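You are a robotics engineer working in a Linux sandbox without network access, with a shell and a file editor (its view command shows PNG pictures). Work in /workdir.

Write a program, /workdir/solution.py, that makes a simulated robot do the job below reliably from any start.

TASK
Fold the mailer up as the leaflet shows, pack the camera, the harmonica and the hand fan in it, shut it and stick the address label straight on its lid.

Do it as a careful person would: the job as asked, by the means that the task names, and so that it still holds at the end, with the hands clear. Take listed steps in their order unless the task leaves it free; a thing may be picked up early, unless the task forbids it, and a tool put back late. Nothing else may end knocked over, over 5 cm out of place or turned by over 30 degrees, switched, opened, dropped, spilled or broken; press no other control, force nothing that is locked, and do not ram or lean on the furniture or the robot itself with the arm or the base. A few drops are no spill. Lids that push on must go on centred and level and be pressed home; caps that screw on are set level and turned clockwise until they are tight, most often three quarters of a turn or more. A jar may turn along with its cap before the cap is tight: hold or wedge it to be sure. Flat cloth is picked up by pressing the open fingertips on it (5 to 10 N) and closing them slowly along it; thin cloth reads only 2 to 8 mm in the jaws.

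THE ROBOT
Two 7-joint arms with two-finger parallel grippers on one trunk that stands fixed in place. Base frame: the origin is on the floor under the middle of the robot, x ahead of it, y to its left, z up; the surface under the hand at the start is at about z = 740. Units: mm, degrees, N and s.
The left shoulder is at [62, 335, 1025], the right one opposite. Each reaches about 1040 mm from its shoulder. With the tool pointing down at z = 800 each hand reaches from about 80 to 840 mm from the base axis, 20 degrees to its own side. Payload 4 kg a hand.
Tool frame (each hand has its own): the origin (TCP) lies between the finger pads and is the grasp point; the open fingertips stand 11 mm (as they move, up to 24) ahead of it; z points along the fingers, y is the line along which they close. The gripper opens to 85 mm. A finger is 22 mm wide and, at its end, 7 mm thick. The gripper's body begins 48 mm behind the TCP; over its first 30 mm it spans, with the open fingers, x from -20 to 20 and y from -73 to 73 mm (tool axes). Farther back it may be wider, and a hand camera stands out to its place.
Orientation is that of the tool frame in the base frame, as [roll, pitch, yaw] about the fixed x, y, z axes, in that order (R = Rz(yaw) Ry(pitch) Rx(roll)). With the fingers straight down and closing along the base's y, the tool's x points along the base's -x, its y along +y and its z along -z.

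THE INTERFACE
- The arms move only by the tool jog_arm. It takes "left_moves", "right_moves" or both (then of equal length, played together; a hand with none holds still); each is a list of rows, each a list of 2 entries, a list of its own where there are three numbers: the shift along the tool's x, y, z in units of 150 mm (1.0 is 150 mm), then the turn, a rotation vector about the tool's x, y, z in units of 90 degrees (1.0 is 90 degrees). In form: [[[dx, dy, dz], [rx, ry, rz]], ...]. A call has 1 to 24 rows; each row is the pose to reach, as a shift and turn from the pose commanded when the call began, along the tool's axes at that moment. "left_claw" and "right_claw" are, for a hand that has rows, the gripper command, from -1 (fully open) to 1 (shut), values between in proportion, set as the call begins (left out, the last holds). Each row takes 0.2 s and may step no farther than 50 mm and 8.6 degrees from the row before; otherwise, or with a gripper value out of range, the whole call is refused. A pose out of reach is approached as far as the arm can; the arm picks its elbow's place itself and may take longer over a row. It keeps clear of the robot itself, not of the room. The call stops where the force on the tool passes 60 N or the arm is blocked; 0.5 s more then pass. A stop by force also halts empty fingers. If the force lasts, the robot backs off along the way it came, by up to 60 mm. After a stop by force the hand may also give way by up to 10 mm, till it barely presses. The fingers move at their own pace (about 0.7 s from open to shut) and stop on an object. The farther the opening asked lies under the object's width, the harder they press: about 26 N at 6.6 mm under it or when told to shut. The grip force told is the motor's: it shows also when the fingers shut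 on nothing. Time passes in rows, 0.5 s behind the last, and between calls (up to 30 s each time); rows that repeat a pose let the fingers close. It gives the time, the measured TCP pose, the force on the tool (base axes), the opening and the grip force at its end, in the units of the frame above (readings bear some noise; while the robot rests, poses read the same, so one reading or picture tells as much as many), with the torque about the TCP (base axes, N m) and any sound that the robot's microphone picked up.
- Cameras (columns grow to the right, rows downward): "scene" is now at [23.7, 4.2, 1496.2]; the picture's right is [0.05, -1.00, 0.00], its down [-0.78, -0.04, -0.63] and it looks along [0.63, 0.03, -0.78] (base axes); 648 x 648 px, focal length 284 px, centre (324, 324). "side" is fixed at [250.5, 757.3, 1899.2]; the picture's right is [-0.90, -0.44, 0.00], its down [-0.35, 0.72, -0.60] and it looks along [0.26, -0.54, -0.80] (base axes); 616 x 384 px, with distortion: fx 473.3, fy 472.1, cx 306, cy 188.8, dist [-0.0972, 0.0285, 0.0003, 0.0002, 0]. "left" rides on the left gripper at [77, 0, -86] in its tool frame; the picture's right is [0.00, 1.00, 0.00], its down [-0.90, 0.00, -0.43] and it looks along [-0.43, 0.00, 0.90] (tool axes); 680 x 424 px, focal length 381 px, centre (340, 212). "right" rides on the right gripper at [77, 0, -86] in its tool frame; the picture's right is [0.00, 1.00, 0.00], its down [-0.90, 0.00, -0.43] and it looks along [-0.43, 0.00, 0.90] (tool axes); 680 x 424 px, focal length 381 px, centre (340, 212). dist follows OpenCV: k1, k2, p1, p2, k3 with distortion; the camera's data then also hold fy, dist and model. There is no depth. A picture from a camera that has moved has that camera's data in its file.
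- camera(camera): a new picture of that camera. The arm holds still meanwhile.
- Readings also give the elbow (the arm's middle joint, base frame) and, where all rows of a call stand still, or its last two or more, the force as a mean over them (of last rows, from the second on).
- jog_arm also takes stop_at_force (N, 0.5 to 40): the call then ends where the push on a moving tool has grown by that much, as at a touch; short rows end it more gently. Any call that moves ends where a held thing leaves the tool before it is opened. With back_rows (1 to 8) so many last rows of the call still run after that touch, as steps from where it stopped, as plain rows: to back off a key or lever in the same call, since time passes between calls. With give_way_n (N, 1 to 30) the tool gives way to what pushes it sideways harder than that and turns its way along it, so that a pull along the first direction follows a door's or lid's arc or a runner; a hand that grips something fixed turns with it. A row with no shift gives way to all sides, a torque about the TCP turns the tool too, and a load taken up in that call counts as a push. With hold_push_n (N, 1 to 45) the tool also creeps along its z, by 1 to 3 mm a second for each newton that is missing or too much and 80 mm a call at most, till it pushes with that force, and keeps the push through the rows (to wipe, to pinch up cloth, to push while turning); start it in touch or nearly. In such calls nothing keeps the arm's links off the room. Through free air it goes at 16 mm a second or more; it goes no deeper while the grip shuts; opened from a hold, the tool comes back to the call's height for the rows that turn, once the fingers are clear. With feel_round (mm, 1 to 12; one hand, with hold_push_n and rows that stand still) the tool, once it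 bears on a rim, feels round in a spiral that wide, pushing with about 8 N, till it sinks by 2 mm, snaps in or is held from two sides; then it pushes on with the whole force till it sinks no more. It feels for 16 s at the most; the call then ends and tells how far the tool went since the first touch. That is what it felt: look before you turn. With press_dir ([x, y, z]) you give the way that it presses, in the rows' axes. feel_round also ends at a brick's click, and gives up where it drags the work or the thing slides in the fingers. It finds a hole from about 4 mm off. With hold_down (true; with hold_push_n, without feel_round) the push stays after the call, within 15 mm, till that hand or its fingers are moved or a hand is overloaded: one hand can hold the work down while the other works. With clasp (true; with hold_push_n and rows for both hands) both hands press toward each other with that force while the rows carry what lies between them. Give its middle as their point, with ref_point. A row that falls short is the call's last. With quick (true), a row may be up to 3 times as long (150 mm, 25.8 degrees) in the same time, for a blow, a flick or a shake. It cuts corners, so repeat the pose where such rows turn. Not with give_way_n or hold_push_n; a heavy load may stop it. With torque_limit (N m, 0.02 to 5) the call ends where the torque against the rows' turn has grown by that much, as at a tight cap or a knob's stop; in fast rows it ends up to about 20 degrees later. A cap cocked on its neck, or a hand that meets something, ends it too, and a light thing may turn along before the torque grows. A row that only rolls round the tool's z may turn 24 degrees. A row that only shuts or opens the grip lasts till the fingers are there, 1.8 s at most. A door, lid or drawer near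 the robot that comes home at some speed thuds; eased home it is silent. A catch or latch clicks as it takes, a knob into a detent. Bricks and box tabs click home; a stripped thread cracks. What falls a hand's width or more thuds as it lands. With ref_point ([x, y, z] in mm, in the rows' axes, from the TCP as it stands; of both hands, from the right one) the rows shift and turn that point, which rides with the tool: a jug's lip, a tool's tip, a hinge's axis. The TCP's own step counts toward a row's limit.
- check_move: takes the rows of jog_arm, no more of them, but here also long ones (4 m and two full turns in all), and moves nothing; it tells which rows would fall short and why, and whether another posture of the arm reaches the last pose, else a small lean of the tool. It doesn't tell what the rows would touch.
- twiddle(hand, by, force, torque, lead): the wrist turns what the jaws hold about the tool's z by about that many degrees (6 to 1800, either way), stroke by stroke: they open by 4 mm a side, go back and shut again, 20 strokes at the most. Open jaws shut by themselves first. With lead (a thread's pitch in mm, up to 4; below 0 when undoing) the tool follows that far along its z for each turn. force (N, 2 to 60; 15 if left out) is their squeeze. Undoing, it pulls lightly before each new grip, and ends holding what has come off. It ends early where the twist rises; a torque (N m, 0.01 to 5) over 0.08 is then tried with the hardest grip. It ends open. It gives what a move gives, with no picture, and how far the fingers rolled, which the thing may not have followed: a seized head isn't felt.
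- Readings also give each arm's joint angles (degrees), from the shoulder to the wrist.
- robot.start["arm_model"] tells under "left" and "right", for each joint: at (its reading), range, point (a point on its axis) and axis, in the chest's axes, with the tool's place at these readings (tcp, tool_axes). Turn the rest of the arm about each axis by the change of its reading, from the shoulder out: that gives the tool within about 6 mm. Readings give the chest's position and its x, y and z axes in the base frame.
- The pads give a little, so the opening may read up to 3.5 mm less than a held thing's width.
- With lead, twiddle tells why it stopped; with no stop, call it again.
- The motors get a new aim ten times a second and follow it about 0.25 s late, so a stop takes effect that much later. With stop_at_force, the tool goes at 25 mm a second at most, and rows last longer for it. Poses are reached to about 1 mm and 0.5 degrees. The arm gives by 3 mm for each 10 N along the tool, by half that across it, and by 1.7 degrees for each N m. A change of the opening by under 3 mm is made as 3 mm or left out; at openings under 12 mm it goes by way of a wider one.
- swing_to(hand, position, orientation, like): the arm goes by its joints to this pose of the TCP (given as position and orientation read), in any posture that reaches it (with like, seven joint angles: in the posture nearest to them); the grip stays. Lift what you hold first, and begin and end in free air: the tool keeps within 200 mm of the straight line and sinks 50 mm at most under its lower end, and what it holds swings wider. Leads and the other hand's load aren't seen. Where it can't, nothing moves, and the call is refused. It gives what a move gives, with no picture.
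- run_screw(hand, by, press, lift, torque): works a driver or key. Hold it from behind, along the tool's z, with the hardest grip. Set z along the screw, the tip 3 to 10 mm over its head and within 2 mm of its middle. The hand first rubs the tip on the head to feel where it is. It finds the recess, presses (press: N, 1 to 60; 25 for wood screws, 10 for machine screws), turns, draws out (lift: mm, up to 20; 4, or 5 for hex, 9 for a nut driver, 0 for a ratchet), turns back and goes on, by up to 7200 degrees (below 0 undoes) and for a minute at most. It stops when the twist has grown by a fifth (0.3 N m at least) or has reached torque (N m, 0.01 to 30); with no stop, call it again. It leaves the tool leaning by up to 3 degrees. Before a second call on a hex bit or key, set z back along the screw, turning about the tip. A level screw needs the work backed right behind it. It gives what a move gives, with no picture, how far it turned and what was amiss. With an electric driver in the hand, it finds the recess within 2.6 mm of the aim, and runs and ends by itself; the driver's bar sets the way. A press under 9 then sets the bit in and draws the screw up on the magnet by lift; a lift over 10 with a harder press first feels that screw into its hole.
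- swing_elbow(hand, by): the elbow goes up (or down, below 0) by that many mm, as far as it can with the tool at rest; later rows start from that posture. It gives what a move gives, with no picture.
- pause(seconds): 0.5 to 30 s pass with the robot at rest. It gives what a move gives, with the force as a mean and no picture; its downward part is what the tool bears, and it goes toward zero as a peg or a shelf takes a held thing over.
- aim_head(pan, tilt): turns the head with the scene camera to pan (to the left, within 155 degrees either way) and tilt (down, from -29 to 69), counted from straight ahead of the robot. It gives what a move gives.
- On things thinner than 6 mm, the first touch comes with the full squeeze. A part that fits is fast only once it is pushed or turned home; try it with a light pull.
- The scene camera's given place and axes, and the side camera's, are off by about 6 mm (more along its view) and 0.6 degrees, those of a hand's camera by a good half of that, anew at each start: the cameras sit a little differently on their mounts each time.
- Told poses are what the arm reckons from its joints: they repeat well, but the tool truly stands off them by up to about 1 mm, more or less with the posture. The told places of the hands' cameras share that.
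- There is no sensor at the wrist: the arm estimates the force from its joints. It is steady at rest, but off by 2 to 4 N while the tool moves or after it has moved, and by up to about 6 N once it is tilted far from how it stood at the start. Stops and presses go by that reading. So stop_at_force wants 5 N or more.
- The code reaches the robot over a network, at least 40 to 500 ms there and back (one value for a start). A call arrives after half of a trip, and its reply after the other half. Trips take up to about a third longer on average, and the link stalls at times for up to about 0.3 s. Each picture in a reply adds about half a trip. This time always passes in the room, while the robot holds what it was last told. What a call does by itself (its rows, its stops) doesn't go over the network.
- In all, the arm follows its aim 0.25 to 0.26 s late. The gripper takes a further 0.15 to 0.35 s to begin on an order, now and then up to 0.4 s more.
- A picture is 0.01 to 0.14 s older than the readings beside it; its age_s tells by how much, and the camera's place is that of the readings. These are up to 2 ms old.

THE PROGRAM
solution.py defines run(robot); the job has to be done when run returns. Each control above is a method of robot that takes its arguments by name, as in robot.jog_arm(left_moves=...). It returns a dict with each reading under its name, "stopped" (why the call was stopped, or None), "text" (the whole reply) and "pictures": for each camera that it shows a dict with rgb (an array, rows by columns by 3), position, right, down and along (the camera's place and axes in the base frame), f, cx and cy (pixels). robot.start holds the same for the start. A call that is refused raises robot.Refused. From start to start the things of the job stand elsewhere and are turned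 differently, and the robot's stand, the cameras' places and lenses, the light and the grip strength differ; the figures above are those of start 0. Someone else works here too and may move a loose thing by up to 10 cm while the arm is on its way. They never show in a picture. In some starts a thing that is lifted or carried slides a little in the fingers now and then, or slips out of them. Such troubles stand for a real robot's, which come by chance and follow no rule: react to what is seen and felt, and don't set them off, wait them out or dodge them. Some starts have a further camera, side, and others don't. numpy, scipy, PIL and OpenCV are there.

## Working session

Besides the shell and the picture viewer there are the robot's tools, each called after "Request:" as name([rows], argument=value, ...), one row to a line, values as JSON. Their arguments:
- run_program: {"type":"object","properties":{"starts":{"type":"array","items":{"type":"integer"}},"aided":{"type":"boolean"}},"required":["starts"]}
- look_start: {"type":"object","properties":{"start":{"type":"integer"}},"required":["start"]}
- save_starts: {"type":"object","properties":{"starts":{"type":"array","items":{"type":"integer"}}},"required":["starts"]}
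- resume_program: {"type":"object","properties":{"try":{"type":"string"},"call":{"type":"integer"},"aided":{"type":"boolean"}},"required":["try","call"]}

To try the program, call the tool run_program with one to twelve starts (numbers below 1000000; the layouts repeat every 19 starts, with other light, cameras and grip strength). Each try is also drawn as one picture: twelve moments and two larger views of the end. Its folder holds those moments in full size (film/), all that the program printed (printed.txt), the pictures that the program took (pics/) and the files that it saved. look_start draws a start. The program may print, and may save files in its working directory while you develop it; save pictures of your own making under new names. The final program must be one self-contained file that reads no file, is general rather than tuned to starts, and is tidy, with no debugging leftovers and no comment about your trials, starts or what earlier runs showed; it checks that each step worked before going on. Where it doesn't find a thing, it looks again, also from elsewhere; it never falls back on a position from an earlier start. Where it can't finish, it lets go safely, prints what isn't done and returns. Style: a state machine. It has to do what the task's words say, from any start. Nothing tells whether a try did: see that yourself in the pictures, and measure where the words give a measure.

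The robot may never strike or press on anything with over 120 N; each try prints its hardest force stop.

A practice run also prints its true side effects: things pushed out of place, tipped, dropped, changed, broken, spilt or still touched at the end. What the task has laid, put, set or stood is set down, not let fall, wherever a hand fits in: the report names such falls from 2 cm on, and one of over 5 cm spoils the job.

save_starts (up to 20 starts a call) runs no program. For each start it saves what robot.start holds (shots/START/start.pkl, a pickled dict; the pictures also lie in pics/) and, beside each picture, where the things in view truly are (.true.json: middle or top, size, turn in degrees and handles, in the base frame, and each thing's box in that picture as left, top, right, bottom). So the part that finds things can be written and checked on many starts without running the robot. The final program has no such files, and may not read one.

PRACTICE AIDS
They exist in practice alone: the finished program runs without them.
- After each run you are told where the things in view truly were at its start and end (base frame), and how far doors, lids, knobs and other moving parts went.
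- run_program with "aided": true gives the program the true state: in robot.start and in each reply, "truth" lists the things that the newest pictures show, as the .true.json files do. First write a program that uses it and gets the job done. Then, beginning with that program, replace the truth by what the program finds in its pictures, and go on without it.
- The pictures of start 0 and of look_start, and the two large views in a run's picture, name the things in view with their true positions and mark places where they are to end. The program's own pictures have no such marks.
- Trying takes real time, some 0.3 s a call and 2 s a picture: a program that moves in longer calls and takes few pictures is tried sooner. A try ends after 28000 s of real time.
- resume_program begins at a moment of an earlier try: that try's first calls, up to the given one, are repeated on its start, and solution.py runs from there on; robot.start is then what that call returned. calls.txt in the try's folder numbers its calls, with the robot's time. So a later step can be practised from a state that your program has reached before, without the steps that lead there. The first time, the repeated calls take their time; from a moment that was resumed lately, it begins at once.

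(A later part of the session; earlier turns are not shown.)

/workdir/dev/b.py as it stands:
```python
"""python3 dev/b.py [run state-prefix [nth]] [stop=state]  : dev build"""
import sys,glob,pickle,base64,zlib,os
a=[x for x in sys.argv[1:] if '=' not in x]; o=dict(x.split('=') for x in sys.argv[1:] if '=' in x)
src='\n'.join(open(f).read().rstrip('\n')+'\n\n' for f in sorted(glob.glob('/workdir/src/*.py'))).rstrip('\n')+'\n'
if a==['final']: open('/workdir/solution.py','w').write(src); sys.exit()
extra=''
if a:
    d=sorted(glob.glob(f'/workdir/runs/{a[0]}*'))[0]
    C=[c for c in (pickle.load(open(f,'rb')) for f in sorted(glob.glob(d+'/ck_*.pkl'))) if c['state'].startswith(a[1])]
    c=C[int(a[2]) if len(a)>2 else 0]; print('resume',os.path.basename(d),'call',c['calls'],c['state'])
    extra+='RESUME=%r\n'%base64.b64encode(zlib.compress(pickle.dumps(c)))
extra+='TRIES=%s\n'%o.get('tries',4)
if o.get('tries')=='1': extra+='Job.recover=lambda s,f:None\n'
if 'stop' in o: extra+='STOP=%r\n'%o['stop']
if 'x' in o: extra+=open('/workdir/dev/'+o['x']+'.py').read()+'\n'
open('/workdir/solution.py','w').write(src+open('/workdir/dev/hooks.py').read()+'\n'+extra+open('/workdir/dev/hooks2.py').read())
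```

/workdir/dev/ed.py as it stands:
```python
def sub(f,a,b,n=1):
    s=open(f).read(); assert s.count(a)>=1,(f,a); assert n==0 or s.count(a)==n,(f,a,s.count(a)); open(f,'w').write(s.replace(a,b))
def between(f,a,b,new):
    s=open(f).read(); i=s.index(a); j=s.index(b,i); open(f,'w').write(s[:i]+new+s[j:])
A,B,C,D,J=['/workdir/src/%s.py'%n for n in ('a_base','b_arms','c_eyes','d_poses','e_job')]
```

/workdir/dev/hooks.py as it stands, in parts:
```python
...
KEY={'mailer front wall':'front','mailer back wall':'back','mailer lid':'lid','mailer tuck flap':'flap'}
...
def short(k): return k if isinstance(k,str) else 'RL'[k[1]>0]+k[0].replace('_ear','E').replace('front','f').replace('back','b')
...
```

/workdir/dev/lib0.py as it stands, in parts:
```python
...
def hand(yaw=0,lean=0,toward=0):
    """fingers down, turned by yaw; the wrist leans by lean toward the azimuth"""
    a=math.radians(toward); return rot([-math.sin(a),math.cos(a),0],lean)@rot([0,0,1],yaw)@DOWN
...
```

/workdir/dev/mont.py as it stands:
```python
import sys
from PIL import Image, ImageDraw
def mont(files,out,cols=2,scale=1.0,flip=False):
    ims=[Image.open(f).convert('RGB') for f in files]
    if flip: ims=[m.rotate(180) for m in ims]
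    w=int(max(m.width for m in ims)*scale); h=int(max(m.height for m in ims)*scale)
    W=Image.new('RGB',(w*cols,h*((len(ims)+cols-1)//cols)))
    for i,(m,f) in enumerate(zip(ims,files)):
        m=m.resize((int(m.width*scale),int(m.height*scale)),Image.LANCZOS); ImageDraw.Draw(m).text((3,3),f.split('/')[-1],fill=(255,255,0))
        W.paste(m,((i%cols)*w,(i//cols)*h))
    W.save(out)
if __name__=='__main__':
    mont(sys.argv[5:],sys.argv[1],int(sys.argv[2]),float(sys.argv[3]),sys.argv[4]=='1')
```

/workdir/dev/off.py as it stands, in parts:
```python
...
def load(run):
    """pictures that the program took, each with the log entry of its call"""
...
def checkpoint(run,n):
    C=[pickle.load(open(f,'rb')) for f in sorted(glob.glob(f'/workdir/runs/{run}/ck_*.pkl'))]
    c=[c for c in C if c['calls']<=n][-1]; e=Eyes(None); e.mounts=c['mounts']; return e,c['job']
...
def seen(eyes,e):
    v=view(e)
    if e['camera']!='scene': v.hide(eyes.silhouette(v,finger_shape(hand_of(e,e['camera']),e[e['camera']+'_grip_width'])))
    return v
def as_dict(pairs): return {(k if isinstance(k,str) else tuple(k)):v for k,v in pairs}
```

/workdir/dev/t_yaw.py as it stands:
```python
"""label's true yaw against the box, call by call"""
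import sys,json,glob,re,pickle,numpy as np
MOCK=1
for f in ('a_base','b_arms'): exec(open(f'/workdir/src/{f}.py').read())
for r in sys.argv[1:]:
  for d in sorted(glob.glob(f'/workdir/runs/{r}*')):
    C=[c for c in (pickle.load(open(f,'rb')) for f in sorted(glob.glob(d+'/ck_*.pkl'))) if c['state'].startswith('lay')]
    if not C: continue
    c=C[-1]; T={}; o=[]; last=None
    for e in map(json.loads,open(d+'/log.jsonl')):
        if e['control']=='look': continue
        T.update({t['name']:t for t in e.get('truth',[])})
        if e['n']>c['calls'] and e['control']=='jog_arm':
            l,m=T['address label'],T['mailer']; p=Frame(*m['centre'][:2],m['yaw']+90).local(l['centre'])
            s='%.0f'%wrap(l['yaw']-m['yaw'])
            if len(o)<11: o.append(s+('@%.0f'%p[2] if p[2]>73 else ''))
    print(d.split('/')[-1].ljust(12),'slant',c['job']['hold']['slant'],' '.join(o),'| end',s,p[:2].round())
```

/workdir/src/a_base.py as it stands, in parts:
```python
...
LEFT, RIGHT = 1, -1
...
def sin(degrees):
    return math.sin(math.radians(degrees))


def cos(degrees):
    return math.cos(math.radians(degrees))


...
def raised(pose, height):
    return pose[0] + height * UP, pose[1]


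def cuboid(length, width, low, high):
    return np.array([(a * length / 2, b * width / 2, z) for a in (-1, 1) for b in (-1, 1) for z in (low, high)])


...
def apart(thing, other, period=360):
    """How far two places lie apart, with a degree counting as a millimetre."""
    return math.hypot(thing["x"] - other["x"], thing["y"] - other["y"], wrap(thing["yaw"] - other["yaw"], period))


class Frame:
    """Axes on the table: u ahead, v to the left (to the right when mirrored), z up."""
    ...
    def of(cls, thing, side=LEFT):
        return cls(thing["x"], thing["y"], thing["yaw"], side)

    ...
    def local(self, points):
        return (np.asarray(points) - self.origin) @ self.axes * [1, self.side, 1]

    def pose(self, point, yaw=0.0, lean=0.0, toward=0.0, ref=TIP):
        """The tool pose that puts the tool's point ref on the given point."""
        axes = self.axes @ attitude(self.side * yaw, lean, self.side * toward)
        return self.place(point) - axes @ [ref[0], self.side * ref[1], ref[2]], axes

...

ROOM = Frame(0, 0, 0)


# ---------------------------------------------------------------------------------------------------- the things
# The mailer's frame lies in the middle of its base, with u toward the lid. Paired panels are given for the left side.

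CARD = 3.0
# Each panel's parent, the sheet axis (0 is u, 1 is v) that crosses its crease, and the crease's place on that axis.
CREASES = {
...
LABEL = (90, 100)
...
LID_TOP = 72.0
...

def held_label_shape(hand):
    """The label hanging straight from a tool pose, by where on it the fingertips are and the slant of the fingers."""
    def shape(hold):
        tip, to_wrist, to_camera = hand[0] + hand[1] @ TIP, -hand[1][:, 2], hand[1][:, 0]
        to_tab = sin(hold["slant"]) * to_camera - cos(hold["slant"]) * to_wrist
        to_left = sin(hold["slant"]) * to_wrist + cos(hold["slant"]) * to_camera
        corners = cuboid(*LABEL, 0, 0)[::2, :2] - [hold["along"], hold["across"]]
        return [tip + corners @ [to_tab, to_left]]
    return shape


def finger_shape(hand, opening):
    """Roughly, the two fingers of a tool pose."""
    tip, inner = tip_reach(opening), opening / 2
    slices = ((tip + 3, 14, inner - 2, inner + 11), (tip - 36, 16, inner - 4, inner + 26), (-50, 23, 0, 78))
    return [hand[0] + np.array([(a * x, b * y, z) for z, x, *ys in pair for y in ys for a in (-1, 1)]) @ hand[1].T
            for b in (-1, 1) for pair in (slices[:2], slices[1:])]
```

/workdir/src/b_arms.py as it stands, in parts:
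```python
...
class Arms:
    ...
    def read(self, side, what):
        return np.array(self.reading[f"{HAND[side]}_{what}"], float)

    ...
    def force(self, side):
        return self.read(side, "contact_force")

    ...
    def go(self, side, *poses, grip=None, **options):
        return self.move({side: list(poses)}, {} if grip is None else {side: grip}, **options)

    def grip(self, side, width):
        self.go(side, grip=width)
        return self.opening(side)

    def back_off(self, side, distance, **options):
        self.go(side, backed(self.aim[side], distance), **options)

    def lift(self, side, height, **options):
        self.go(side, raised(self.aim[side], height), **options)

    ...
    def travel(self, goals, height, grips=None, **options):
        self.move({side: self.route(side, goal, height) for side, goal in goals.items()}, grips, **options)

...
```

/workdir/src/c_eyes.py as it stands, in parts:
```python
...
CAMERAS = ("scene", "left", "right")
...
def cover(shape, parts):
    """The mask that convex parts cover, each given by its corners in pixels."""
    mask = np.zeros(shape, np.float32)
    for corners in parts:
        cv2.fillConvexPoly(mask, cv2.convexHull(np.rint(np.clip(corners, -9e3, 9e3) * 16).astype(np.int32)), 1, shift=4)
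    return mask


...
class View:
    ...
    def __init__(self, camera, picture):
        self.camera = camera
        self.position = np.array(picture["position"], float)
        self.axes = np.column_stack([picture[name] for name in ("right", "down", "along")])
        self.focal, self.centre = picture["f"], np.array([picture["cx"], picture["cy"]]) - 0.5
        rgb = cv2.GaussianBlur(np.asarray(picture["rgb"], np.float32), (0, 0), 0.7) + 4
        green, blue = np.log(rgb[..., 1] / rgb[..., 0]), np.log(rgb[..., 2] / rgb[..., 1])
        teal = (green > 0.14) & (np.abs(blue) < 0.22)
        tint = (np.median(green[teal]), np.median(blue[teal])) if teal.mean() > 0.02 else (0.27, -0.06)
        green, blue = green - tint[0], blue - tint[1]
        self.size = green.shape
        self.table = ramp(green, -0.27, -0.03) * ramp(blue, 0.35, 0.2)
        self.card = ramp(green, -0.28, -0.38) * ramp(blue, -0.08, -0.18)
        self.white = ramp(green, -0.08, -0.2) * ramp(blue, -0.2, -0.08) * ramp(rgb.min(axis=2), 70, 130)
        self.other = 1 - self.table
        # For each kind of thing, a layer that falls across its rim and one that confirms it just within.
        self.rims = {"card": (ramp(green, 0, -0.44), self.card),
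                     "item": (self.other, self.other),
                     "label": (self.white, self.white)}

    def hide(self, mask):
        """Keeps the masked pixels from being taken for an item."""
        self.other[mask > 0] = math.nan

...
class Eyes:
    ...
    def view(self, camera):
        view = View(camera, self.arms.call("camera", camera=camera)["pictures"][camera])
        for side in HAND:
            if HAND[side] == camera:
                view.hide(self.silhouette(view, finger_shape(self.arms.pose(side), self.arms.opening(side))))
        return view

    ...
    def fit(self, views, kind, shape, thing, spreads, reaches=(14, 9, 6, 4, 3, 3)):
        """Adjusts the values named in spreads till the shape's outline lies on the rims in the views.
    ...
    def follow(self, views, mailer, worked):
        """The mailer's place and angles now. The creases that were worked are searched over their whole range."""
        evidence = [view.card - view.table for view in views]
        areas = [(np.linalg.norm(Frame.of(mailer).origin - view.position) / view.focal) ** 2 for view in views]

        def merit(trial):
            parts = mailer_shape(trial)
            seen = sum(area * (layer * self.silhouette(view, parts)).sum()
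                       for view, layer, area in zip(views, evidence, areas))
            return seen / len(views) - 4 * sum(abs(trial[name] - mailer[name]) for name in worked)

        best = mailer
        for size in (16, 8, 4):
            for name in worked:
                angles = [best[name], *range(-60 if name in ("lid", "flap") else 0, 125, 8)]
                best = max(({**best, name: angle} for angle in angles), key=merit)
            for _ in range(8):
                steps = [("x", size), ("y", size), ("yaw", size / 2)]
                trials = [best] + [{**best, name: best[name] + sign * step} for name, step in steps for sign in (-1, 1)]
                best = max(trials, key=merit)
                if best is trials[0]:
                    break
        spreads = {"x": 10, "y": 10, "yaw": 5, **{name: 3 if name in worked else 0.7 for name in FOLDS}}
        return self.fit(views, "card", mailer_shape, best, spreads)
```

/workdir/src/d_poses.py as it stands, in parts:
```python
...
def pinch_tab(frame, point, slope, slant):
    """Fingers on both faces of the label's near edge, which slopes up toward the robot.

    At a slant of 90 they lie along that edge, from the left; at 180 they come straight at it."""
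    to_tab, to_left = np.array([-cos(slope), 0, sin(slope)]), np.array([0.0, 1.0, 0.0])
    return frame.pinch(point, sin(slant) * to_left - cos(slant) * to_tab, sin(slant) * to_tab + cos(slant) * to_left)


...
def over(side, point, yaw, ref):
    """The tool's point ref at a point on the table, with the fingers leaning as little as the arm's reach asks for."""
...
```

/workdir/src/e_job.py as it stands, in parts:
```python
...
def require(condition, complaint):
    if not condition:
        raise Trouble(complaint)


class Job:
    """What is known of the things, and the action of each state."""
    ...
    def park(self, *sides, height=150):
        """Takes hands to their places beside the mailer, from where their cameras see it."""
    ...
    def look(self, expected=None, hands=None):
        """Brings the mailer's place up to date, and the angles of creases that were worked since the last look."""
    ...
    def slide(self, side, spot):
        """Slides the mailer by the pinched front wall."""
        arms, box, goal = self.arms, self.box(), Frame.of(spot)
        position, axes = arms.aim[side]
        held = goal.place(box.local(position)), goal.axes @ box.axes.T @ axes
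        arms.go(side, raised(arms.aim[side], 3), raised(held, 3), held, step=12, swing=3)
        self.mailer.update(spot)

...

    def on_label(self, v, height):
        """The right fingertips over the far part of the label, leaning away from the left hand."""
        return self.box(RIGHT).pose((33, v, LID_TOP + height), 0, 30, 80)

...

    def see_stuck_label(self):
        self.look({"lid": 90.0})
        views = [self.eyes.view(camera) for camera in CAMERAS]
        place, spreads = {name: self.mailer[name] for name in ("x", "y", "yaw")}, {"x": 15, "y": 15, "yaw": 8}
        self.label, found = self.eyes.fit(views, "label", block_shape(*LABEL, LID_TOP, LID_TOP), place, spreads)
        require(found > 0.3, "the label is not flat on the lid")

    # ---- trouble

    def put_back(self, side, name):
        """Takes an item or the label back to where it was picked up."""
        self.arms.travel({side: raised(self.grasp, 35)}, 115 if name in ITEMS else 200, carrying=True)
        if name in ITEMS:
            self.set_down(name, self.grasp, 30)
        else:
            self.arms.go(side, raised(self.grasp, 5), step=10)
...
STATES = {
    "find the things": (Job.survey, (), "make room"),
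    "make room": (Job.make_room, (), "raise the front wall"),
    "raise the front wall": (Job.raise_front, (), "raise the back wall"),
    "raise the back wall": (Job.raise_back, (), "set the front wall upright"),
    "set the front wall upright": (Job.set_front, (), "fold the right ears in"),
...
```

```bash
cd /workdir; cat > dev/t_slip.py <<'EOF'
import sys,json,glob,re,numpy as np
n=0
for d in sorted(glob.glob('/workdir/runs/*')):
    try: L=[json.loads(l) for l in open(d+'/log.jsonl')]
    except Exception: continue
    L=[e for e in L if 'left_position' in e and 'right_position' in e]
    for h in ('left','right'):
        g=None
        for i,e in enumerate(L):
            T={t['name']:t for t in e.get('truth',[])}; p=np.array(e[h+'_position']); w=e[h+'_grip_width']
            if g is None:
                for name,wd in (('camera',54),('harmonica',28),('harmonica',19),('hand fan',20),('address label',.4)):
                    if name in T and abs(w-wd)<(3 if wd>1 else .3) and e[h+'_gripper_force']>8 and np.linalg.norm(np.array(T[name]['centre'])-p)<(40 if wd>1 else 70) and abs(L[i-1][h+'_grip_width']-w)>5:
                        g=dict(name=name,t=e['t'],p=p,w=w,i=i,rel=[])
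            if g:
                from scipy.spatial.transform import Rotation as R
                Rm=R.from_euler('xyz',e[h+'_orientation'],degrees=True).as_matrix()
                if e['stopped'] and 'left the tool' in e['stopped'] and h in e['stopped']:
                    print(d.split('/')[-1],g['name'],'SLIP after %.1f s, last ok %.1f s, moved'%(e['t']-g['t'],L[i-1]['t']-g['t']),(p-g['p']).round(),e['stopped'][:18]); g=None; n+=1
                elif abs(w-g['w'])>4:
                    r=np.array(g['rel'])
                    if len(r)>1 and g['name']!='address label' and np.abs(r-r[0]).max()>3: print(d.split('/')[-1],g['name'],'slid',(r-r[0]).round().astype(int).tolist())
                    g=None; n+=1
                elif g['name'] in T: g['rel'].append(np.r_[(np.array(T[g['name']]['centre'])-p)@Rm,T[g['name']].get('tilt',0)])
print(n,'holds')
EOF
python3 dev/t_slip.py | cut -c1-220
```

```text
042_start18 hand fan slid [[0, 0, 0, 0], [1, 0, 0, 0], [0, 1, 0, -5], [-1, 1, -21, -5], [-1, 2, -38, 9]]
043_start18 hand fan slid [[0, 0, 0, 0], [1, 1, 0, 0], [0, 0, -1, -5], [1, 1, -1, -5], [0, 0, 0, -5], [0, 0, -1, -5]]
051_start18 address label SLIP after 14.0 s, last ok 12.7 s, moved [67.  4. 61.] stopped in row 4 (
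053_start18 address label SLIP after 23.0 s, last ok 21.8 s, moved [ 9.  2. 56.] stopped in row 1 (
066_start18 hand fan slid [[0, 0, 0, 0], [1, 0, 0, 0], [1, 0, -1, -5], [0, 0, -1, -5], [0, 0, -1, -5], [0, 0, 0, -5]]
067_start18 address label SLIP after 9.5 s, last ok 8.4 s, moved [57.  4. 64.] stopped in row 3 (
071_start10 camera slid [[0, 0, 0, 0], [-1, -1, 0, 0], [-1, 0, 0, 10], [0, 0, -1, 10], [-1, 0, -1, 10], [0, 0, 0, 10]]
071_start2 harmonica SLIP after 3.4 s, last ok 1.3 s, moved [-85.  14.  68.] stopped in row 7 (
071_start7 address label SLIP after 7.4 s, last ok 4.0 s, moved [48.  5. 53.] stopped in row 15 
075_start13 camera slid [[0, 0, 0, 0], [0, 0, 0, 0], [-1, 1, -1, 10], [-1, 0, 0, 10], [-1, 0, 0, 10], [-1, 0, 0, 10]]
075_start4 harmonica SLIP after 1.4 s, last ok 0.0 s, moved [ 15. -66.  36.] stopped in row 5 (
083_start1 camera SLIP after 1.6 s, last ok 0.0 s, moved [-0.  0. 50.] stopped in row 2 (
083_start13 camera slid [[0, 0, 0, 0], [0, -1, 0, 0], [-1, -1, 0, 10], [0, -1, 0, 10], [-1, -1, -1, 10], [-1, 0, 0, 10]]
083_start13 hand fan slid [[0, 0, 0, 0], [0, 0, 0, 0], [-2, 0, 0, -6], [-2, 0, 0, -6], [-2, 0, 0, -6], [-2, -1, 0, -6]]
085_start15 hand fan slid [[0, 0, 0, 0], [0, -1, 0, 0], [-1, 0, 0, -9], [-1, 0, 0, -9], [-1, 0, 0, -9], [-1, 0, 0, -9]]
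085_start9 harmonica SLIP after 1.2 s, last ok 0.0 s, moved [ 0.  0. 50.] stopped in row 2 (
086_start0 hand fan slid [[0, 0, 0, 0], [-1, 0, 1, 5], [-1, 0, 1, 2], [-1, 0, 1, 2], [0, 0, 0, 2], [-1, 1, 1, -3]]
086_start7 harmonica SLIP after 6.7 s, last ok 5.3 s, moved [ 20. 275. 105.] stopped in row 5 (
125 holds
```

```bash
cd /workdir; cat > /tmp/e.py <<'EOF'
exec(open('/workdir/dev/ed.py').read())
between(A,'def held_label_shape','def finger_shape','''def label_shape(label):
    """The label on the lid; of one that is still held, the far part that lies flat."""
    return [Frame.of(label).place(cuboid(label["flat"], LABEL[1], LID_TOP, LID_TOP) + [(LABEL[0] - label["flat"]) / 2, 0, 0])]


''')
sub(C,'''                     "label": (self.white, self.white)}''','''                     "label": (self.white, self.white),
                     "label on card": (1 - self.card, 1 - self.card)}''')
between(J,'    def on_label(','    # ---- trouble','''    def on_label(self, height):
        """The edge of a right fingertip over the far part of the label, leaning away from the left hand."""
        return self.box(RIGHT).pose((33, 12, LID_TOP + height), -10, 30, 80)

    def see_label(self, cameras, flat):
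        """Where the label lies on the lid, going by so much of its length from its far edge."""
        views = [self.eyes.view(camera) for camera in cameras]
        label = {"flat": flat, **{name: self.mailer[name] for name in ("x", "y", "yaw")}}
        label, found = self.eyes.fit(views, "label on card", label_shape, label, {"x": 15, "y": 15, "yaw": 8})
        print('   label',self.box().local([label['x'],label['y'],0])[:2].round(1),round(label['yaw']-self.mailer['yaw'],1),found)
        require(found > 0.3, "the label is not seen on the lid")
        return label

    def lay_label(self):
        """Lays the label's far half on the lid, turns it till it lies straight there, and holds it down."""
        arms, box, hold = self.arms, self.box(), self.hold

        def leaning(slack, angle, slope):
            """The label leans on its far edge at an angle and sags by some slack, with the pinched part at a slope."""
            chord = hold["along"] + LABEL[0] / 2 - slack
            point = (LABEL[0] / 2 - chord * cos(angle), hold["across"], LID_TOP + chord * sin(angle))
            return pinch_tab(box, point, slope, hold["slant"])

        self.park(RIGHT)
        arms.go(LEFT, pinch_tab(box, (10, 24, 200), 90, hold["slant"]), step=25, carrying=True)
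        arms.go(LEFT, raised(leaning(0, 63, 56), 25), step=15, carrying=True)
        keys = ((-2, 63, 56), (-1, 52, 60), (3, 44, 72), (9, 38, 82), (17, 30, 90))
        arms.go(LEFT, *(leaning(*key) for key in keys), step=3)
        for _ in range(4):
            label = self.see_label(["right"], 24)
            if abs(label["yaw"] - self.mailer["yaw"]) < 1 and apart(label, self.mailer) < 7:
                break
            arms.go(LEFT, carried(arms.aim[LEFT], label, self.mailer), step=3, swing=2)
        arms.travel({RIGHT: self.on_label(35)}, 150, {RIGHT: 0})
        arms.go(RIGHT, self.on_label(14), self.on_label(-6), step=4)
        require(arms.force(RIGHT)[2] > 6, "the label is not held down")

    def press_label(self):
        """Lets the label go and presses it down all over."""
        arms = self.arms
        if self.holding.pop(LEFT, None):
            arms.grip(LEFT, 12)
            arms.back_off(LEFT, 60, step=6)
            self.park(LEFT, height=200)
            arms.lift(RIGHT, 35, step=10)
        self.look({"lid": 90.0})
        label = Frame.of(self.see_label(CAMERAS, LABEL[0]))
        arms.travel({RIGHT: label.pose((34, 0, LID_TOP + 30))}, 120, {RIGHT: 0})
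        for u in (34, 12, -12, -34):
            depth = 6 + (34 - u) / 30
            heights = (12, 2, -depth, -depth, -depth, 12)
            for row in ((0, 21, 42), (-21, -42)):
                arms.go(RIGHT, *(label.pose((u, v, LID_TOP + height)) for v in row for height in heights))
        arms.lift(RIGHT, 60)
        self.look({"lid": 90.0})
        require(self.mailer["lid"] > 79, "the lid does not stay shut")
        require(abs(self.see_label(CAMERAS, LABEL[0])["yaw"] - self.mailer["yaw"]) < 6, "the label is not straight")

''')
sub(A,'''ROOM = Frame(0, 0, 0)
''','''ROOM = Frame(0, 0, 0)


def carried(pose, place, goal):
    """A tool pose that goes along as a thing moves from one place to another."""
    place, goal = Frame.of(place), Frame.of(goal)
    return goal.place(place.local(pose[0])), goal.axes @ place.axes.T @ pose[1]
''')
sub(J,'''        arms, box, goal = self.arms, self.box(), Frame.of(spot)
        position, axes = arms.aim[side]
        held = goal.place(box.local(position)), goal.axes @ box.axes.T @ axes
        arms.go(side, raised(arms.aim[side], 3), raised(held, 3), held, step=12, swing=3)
''','''        held = self.arms.aim[side]
        there = carried(held, self.mailer, spot)
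        self.arms.go(side, raised(held, 3), raised(there, 3), there, step=12, swing=3)
''')
EOF
python3 /tmp/e.py; python3 dev/b.py 086_start16 "lay the" tries=1
```

```text
resume 086_start16 call 359 lay the label on
```

Request:
resume_program(try="086_start16", call=359, aided=true)

```text
start 16: the program ran to its end; ended at 742 s after 35 calls; force stops 0; side effects: none; picture: runs/087_start16/film.png
truly, at the start (base frame, mm): mailer middle [558.0, -21.0, 741.0], turned -81.0 degrees; camera middle [472.0, -376.0, 750.0], turned -57.0 degrees; mailer inside top [561.0, -21.0, 743.0], turned -81.0 degrees; harmonica middle [590.0, -376.0, 749.0], turned 67.0 degrees; hand fan middle [703.0, -282.0, 748.0], turned 92.0 degrees; address label middle [529.0, 433.0, 815.0], turned -70.0 degrees; mailer right front ear middle [481.0, -163.0, 741.0], turned to -0.0 degrees (shut 90.0, open 0.0); mailer left front ear middle [442.0, 91.0, 741.0], turned to -0.0 degrees (shut 90.0, open 0.0); mailer right inner wall middle [590.0, -232.0, 741.0], turned to 0.0 degrees (shut 90.0, open 0.0); mailer right wall top middle [584.0, -195.0, 741.0], turned to 0.0 degrees (shut 90.0, open 0.0); mailer left outer wall middle [537.0, 115.0, 741.0], turned to 0.0 degrees (shut 90.0, open 0.0); mailer front wall middle [460.0, -36.0, 741.0], turned to 0.0 degrees (shut 90.0, open 0.0); mailer right outer wall middle [578.0, -158.0, 741.0], turned to 0.0 degrees (shut 90.0, open 0.0); mailer left wall top middle [531.0, 153.0, 741.0], turned to 0.0 degrees (shut 90.0, open 0.0); mailer left inner wall middle [525.0, 189.0, 741.0], turned to 0.0 degrees (shut 90.0, open 0.0); mailer left back ear middle [634.0, 121.0, 741.0], turned to 0.0 degrees (shut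 90.0, open 0.0)
truly, at the end (base frame, mm): mailer middle [465.0, 6.0, 741.0], turned -91.0 degrees; camera middle [466.0, 34.0, 753.0], turned -1.0 degrees; mailer inside top [469.0, 6.0, 743.0], turned -91.0 degrees; harmonica middle [463.0, -27.0, 752.0], turned 179.0 degrees; hand fan middle [451.0, 10.0, 771.0], turned 91.0 degrees; address label middle [468.0, 7.0, 810.0], turned -92.0 degrees; mailer right wall top middle [463.0, -94.0, 810.0], turned to 91.3 degrees (shut 90.0, open 0.0); mailer left wall top middle [467.0, 106.0, 811.0], turned to 89.4 degrees (shut 90.0, open 0.0); mailer right outer wall middle [463.0, -98.0, 776.0], turned to 89.6 degrees (shut 90.0, open 0.0); mailer right lid wing middle [464.0, -85.0, 782.0], turned to 92.7 degrees (shut 90.0, open 0.0); mailer left outer wall middle [468.0, 109.0, 776.0], turned to 89.6 degrees (shut 90.0, open 0.0); mailer left lid wing middle [468.0, 97.0, 782.0], turned to 92.5 degrees (shut 90.0, open 0.0); mailer left front ear middle [432.0, 107.0, 775.0], turned to 89.6 degrees (shut 90.0, open 0.0); mailer right front ear middle [428.0, -94.0, 775.0], turned to 89.6 degrees (shut 90.0, open 0.0); mailer right inner wall middle [463.0, -91.0, 776.0], turned to 88.1 degrees (shut 90.0, open 0.0); mailer left inner wall middle [467.0, 102.0, 777.0], turned to 90.0 degrees (shut 90.0, open 0.0)
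truly, parts that move: mailer right front ear turns from 90 (shut) to 0 (open) degrees: -0 at the start, -77.7 to 168.7 on the way, 89.6 at the end; mailer left front ear turns from 90 (shut) to 0 (open) degrees: -0 at the start, -77.7 to 168.5 on the way, 89.6 at the end; mailer right inner wall turns from 90 (shut) to 0 (open) degrees: 0 at the start, -0.2 to 102.9 on the way, 88.1 at the end; mailer right wall top turns from 90 (shut) to 0 (open) degrees: 0 at the start, -0.2 to 99.1 on the way, 91.3 at the end; mailer left outer wall turns from 90 (shut) to 0 (open) degrees: 0 at the start, 0 to 90.4 on the way, 89.6 at the end; mailer front wall turns from 90 (shut) to 0 (open) degrees: 0 at the start, 0 to 161.1 on the way, 89.4 at the end; mailer right outer wall turns from 90 (shut) to 0 (open) degrees: 0 at the start, 0 to 90.4 on the way, 89.6 at the end; mailer left wall top turns from 90 (shut) to 0 (open) degrees: 0 at the start, -1.2 to 98.1 on the way, 89.4 at the end
  #391 [465 7 -1.2] err -0 1 -0
   label [2.3 1. ] -1.1 0.8333333333333334
FAILS []
```

```bash
cd /workdir; cat runs/087_start16/out.txt; python3 dev/t_yaw.py 087; f=$(ls runs/087_start16/pics/*right.png | grep -v 000_ | head -2); python3 dev/mont.py v/a.png 2 1 0 $f
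```

```text
lay the label on #359 t673
   label [ 3.3 -0.1] -0.6 0.5952380952380952
press the label down #366 t691
  #374 [465 7 -1.2] err -0 1 -0 lid=86
   label [2.2 0.8] -1.2 0.8176795580110497
  #391 [465 7 -1.2] err -0 1 -0
   label [2.3 1. ] -1.1 0.8333333333333334
087_start16  slant 100 0@161 -6@135 -1@94 -1@90 -1@90 -1@90 -1@90 -1@74 -1@74 -1 -1 | end -1 [3. 1.]
```

View /workdir/v/a.png

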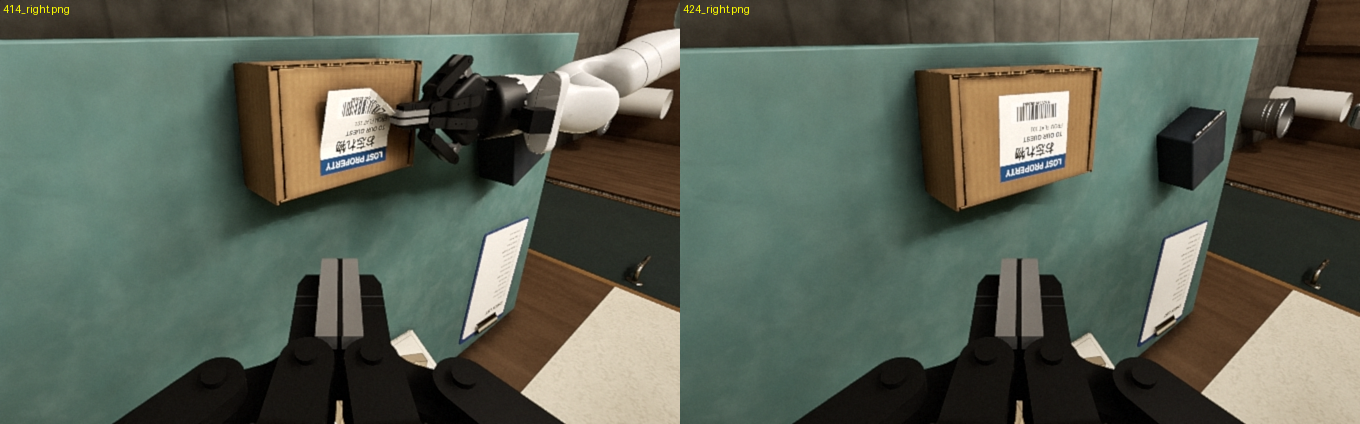

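```bash
cd /workdir; cat > dev/x.py <<'EOF'
_lay=Job.lay_label
def _skew(self):
    self.hold['slant']+=8; self.hold['across']+=8; self.hold['along']-=5
    _lay(self)
STATES['lay the label on']=(_skew,(),'press the label down')
EOF
python3 dev/b.py 086_start16 "lay the" tries=1 x=x
cat > dev/t_look.py <<'EOF'
"""replays the looks of runs with the present code; prints the misses"""
exec(open('/workdir/dev/off.py').read())
from multiprocessing import Pool
def one(d):
    run=os.path.basename(d); cams,L=load(run); eyes,_=checkpoint(run,60); out=[]; T={}; pend=[]; state=''
    S=[(int(m[2]),m[1]) for m in (re.match(r'(\S.*) #(\d+) t',l) for l in open(d+'/out.txt')) if m]
    for e in L:
        if e['control']=='camera': pend.append(e)
        elif e['control']=='look':
            k=max(i for i,p in enumerate(pend) if p['camera']=='scene'); P=pend[k:]; T={t['name']:t for p in P for t in p.get('truth',[])}
            ex=as_dict(e['expected']); old=as_dict(e['after']); state=[s for n,s in S if n<e['n']][-1]
            if ex and (not ONLY or set(ex)&set(ONLY)) and len(ex)<6:
                new,_=eyes.follow([seen(eyes,p) for p in P],{**as_dict(e['before']),**ex},list(ex))
                for n,t in T.items():
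                    if n in KEY and KEY[n] in ex: out.append((run,e['n'],state,short(KEY[n]),t['now'],old[KEY[n]],new[KEY[n]]))
                if 'mailer' in T:
                    c=T['mailer']['centre']; out.append((run,e['n'],state,'xy',0,math.hypot(old['x']-c[0],old['y']-c[1]),math.hypot(new['x']-c[0],new['y']-c[1])))
            pend=[]
        else: pend=[]
    return out
ONLY=[a[5:] for a in sys.argv[1:] if a.startswith('only=')]
if __name__=='__main__':
    cv2.setNumThreads(1)
    D=[d for r in sys.argv[1:] for d in sorted(glob.glob(f'/workdir/runs/{r}*'))]
    R=[x for o in Pool(2).map(one,D) for x in o]
    G={}
    for r in R: G.setdefault((r[2],r[3]),[]).append(r[4:])
    for k,v in G.items():
        v=np.array(v); o,n=v[:,1]-v[:,0],v[:,2]-v[:,0]
        if k[1]!='xy' or n.max()>5: print('%-28s %-7s n%d old %5.1f..%5.1f new %5.1f..%5.1f'%(*k,len(v),o.min(),o.max(),n.min(),n.max()))
    for r in R:
        if abs(r[6]-r[4])>12: print(r[:4],np.round(r[4:]))
EOF
cat > /tmp/e.py <<'EOF'
exec(open('/workdir/dev/ed.py').read())
sub(C,'''    def hide(self, mask):''','''    def over_table(self):
        """The pixels that have the table top for their background."""
        lit = np.uint8((self.table > 0.9) & (self.brightness > 0.6 * np.median(self.brightness[self.table > 0.9])))
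        return cover(self.size, [np.argwhere(cv2.erode(lit, np.ones((9, 9))))[:, ::-1]])

    def hide(self, mask):''')
sub(C,'''        self.size = green.shape
''','''        self.size, self.brightness = green.shape, rgb[..., 1]
''')
sub(C,'evidence = [view.card - view.table for view in views]','evidence = [(view.card - view.table) * view.over_table() for view in views]')
EOF
python3 /tmp/e.py; time python3 dev/t_look.py 083 085 086 only=flap only=lid
```

```text
resume 086_start16 call 359 lay the label on
lock the left wall           lid     n22 old   0.6..  2.4 new   0.6..  2.4
lock the left wall           back    n22 old  -1.7.. -0.2 new  -1.7.. -0.3
lock the right wall          back    n18 old  -1.1..  1.0 new  -1.0..  1.2
lock the right wall          lid     n18 old  -3.9..  0.6 new  -3.9..  0.6
pack the camera              Rwing   n5 old  -0.6..  0.4 new  -0.6..  0.4
pack the camera              Lwing   n5 old  -0.5..  0.3 new  -0.5..  0.3
pack the camera              flap    n5 old   0.0..  1.8 new   0.0..  1.8
fold the left wing           lid     n16 old   1.0..  2.7 new   1.0..  2.7
fold the tuck flap           flap    n19 old -102.3.. 18.4 new  -1.1.. 18.4
press the walls home         lid     n6 old  -1.5..  0.8 new  -1.5..  0.8
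fold the tuck flap           lid     n9 old  -6.4..  2.1 new  -6.4..  2.1
peel the label               Rwing   n1 old  -1.9.. -1.9 new  -1.9.. -1.9
peel the label               Lwing   n1 old   1.4..  1.4 new   1.4..  1.4
pack the harmonica           Rwing   n5 old  -0.4..  1.4 new  -0.4..  1.4
pack the harmonica           Lwing   n5 old  -0.8..  0.7 new  -0.8..  0.4
pack the harmonica           flap    n5 old  -0.9..  1.1 new  -2.3..  1.1
pack the camera              lid     n3 old  -0.5.. -0.2 new  -0.5.. -0.2
lay the label on             lid     n3 old  -3.4.. -0.6 new  -3.4.. -0.6
lay the label on             Lwing   n4 old  -0.2..  0.2 new  -0.2..  0.2
lay the label on             flap    n3 old  -1.3.. -0.1 new  -1.3.. -0.1
lay the label on             Rwing   n1 old  -0.6.. -0.6 new  -0.6.. -0.6
pack the harmonica           lid     n3 old  -0.8.. -0.2 new  -0.7.. -0.2
fold the tuck flap           Rwing   n2 old   0.3..  0.6 new   0.4..  0.6
fold the tuck flap           Lwing   n2 old   0.0..  0.1 new   0.0..  0.1
('083_start4', 381, 'fold the tuck flap', 'flap') [44. 43. 62.]
('083_start6', 338, 'fold the tuck flap', 'flap') [44. 58. 58.]
('086_start0', 338, 'fold the tuck flap', 'flap') [44. 63. 63.]
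('086_start11', 343, 'fold the tuck flap', 'flap') [45. 63. 63.]
real	1m3.934s
user	2m0.826s
sys	0m1.385s
```

Request:
resume_program(try="086_start16", call=359, aided=true)

```text
start 16: the program ran to its end; ended at 744 s after 37 calls; force stops 0; side effects: none; picture: runs/088_start16/film.png
truly, at the start (base frame, mm): mailer middle [558.0, -21.0, 741.0], turned -81.0 degrees; camera middle [472.0, -376.0, 750.0], turned -57.0 degrees; mailer inside top [561.0, -21.0, 743.0], turned -81.0 degrees; harmonica middle [590.0, -376.0, 749.0], turned 67.0 degrees; hand fan middle [703.0, -282.0, 748.0], turned 92.0 degrees; address label middle [529.0, 433.0, 815.0], turned -70.0 degrees; mailer right front ear middle [481.0, -163.0, 741.0], turned to -0.0 degrees (shut 90.0, open 0.0); mailer left front ear middle [442.0, 91.0, 741.0], turned to -0.0 degrees (shut 90.0, open 0.0); mailer right inner wall middle [590.0, -232.0, 741.0], turned to 0.0 degrees (shut 90.0, open 0.0); mailer right wall top middle [584.0, -195.0, 741.0], turned to 0.0 degrees (shut 90.0, open 0.0); mailer left outer wall middle [537.0, 115.0, 741.0], turned to 0.0 degrees (shut 90.0, open 0.0); mailer front wall middle [460.0, -36.0, 741.0], turned to 0.0 degrees (shut 90.0, open 0.0); mailer right outer wall middle [578.0, -158.0, 741.0], turned to 0.0 degrees (shut 90.0, open 0.0); mailer left wall top middle [531.0, 153.0, 741.0], turned to 0.0 degrees (shut 90.0, open 0.0); mailer left inner wall middle [525.0, 189.0, 741.0], turned to 0.0 degrees (shut 90.0, open 0.0); mailer left back ear middle [634.0, 121.0, 741.0], turned to 0.0 degrees (shut 90.0, open 0.0)
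truly, at the end (base frame, mm): address label middle [463.0, 7.0, 810.0], turned -91.0 degrees; mailer right wall top middle [463.0, -94.0, 810.0], turned to 91.2 degrees (shut 90.0, open 0.0); mailer left wall top middle [467.0, 106.0, 811.0], turned to 89.4 degrees (shut 90.0, open 0.0); mailer right outer wall middle [463.0, -98.0, 776.0], turned to 89.6 degrees (shut 90.0, open 0.0); mailer right lid wing middle [464.0, -85.0, 782.0], turned to 92.7 degrees (shut 90.0, open 0.0); mailer left outer wall middle [468.0, 109.0, 776.0], turned to 89.6 degrees (shut 90.0, open 0.0); mailer left lid wing middle [468.0, 97.0, 782.0], turned to 92.5 degrees (shut 90.0, open 0.0); mailer right inner wall middle [463.0, -91.0, 776.0], turned to 88.2 degrees (shut 90.0, open 0.0); mailer left inner wall middle [467.0, 102.0, 777.0], turned to 90.0 degrees (shut 90.0, open 0.0); mailer lid middle [466.0, 6.0, 808.0], turned to 91.5 degrees (shut 90.0, open 0.0); mailer front wall middle [401.0, 7.0, 776.0], turned to 89.4 degrees (shut 90.0, open 0.0); mailer tuck flap middle [404.0, 7.0, 775.0], turned to 88.1 degrees (shut 90.0, open 0.0); mailer back wall middle [529.0, 4.0, 776.0], turned to 90.6 degrees (shut 90.0, open 0.0); label feeder middle [564.0, 446.0, 777.0], turned -70.0 degrees
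truly, parts that move: mailer right front ear turns from 90 (shut) to 0 (open) degrees: -0 at the start, -0 to -0 on the way, -0 at the end; mailer left front ear turns from 90 (shut) to 0 (open) degrees: -0 at the start, -0 to -0 on the way, -0 at the end; mailer right inner wall turns from 90 (shut) to 0 (open) degrees: 0 at the start, 0 to 88.2 on the way, 88.2 at the end; mailer right wall top turns from 90 (shut) to 0 (open) degrees: 0 at the start, 0 to 91.3 on the way, 91.2 at the end; mailer left outer wall turns from 90 (shut) to 0 (open) degrees: 0 at the start, 0 to 89.6 on the way, 89.6 at the end; mailer front wall turns from 90 (shut) to 0 (open) degrees: 0 at the start, 0 to 89.4 on the way, 89.4 at the end; mailer right outer wall turns from 90 (shut) to 0 (open) degrees: 0 at the start, 0 to 89.6 on the way, 89.6 at the end; mailer left wall top turns from 90 (shut) to 0 (open) degrees: 0 at the start, 0 to 89.4 on the way, 89.4 at the end
  #393 [465 7 -1.2] lid=86(92)
   label [-2.2  1. ] 0.2 0.8333333333333334
FAILS []
```

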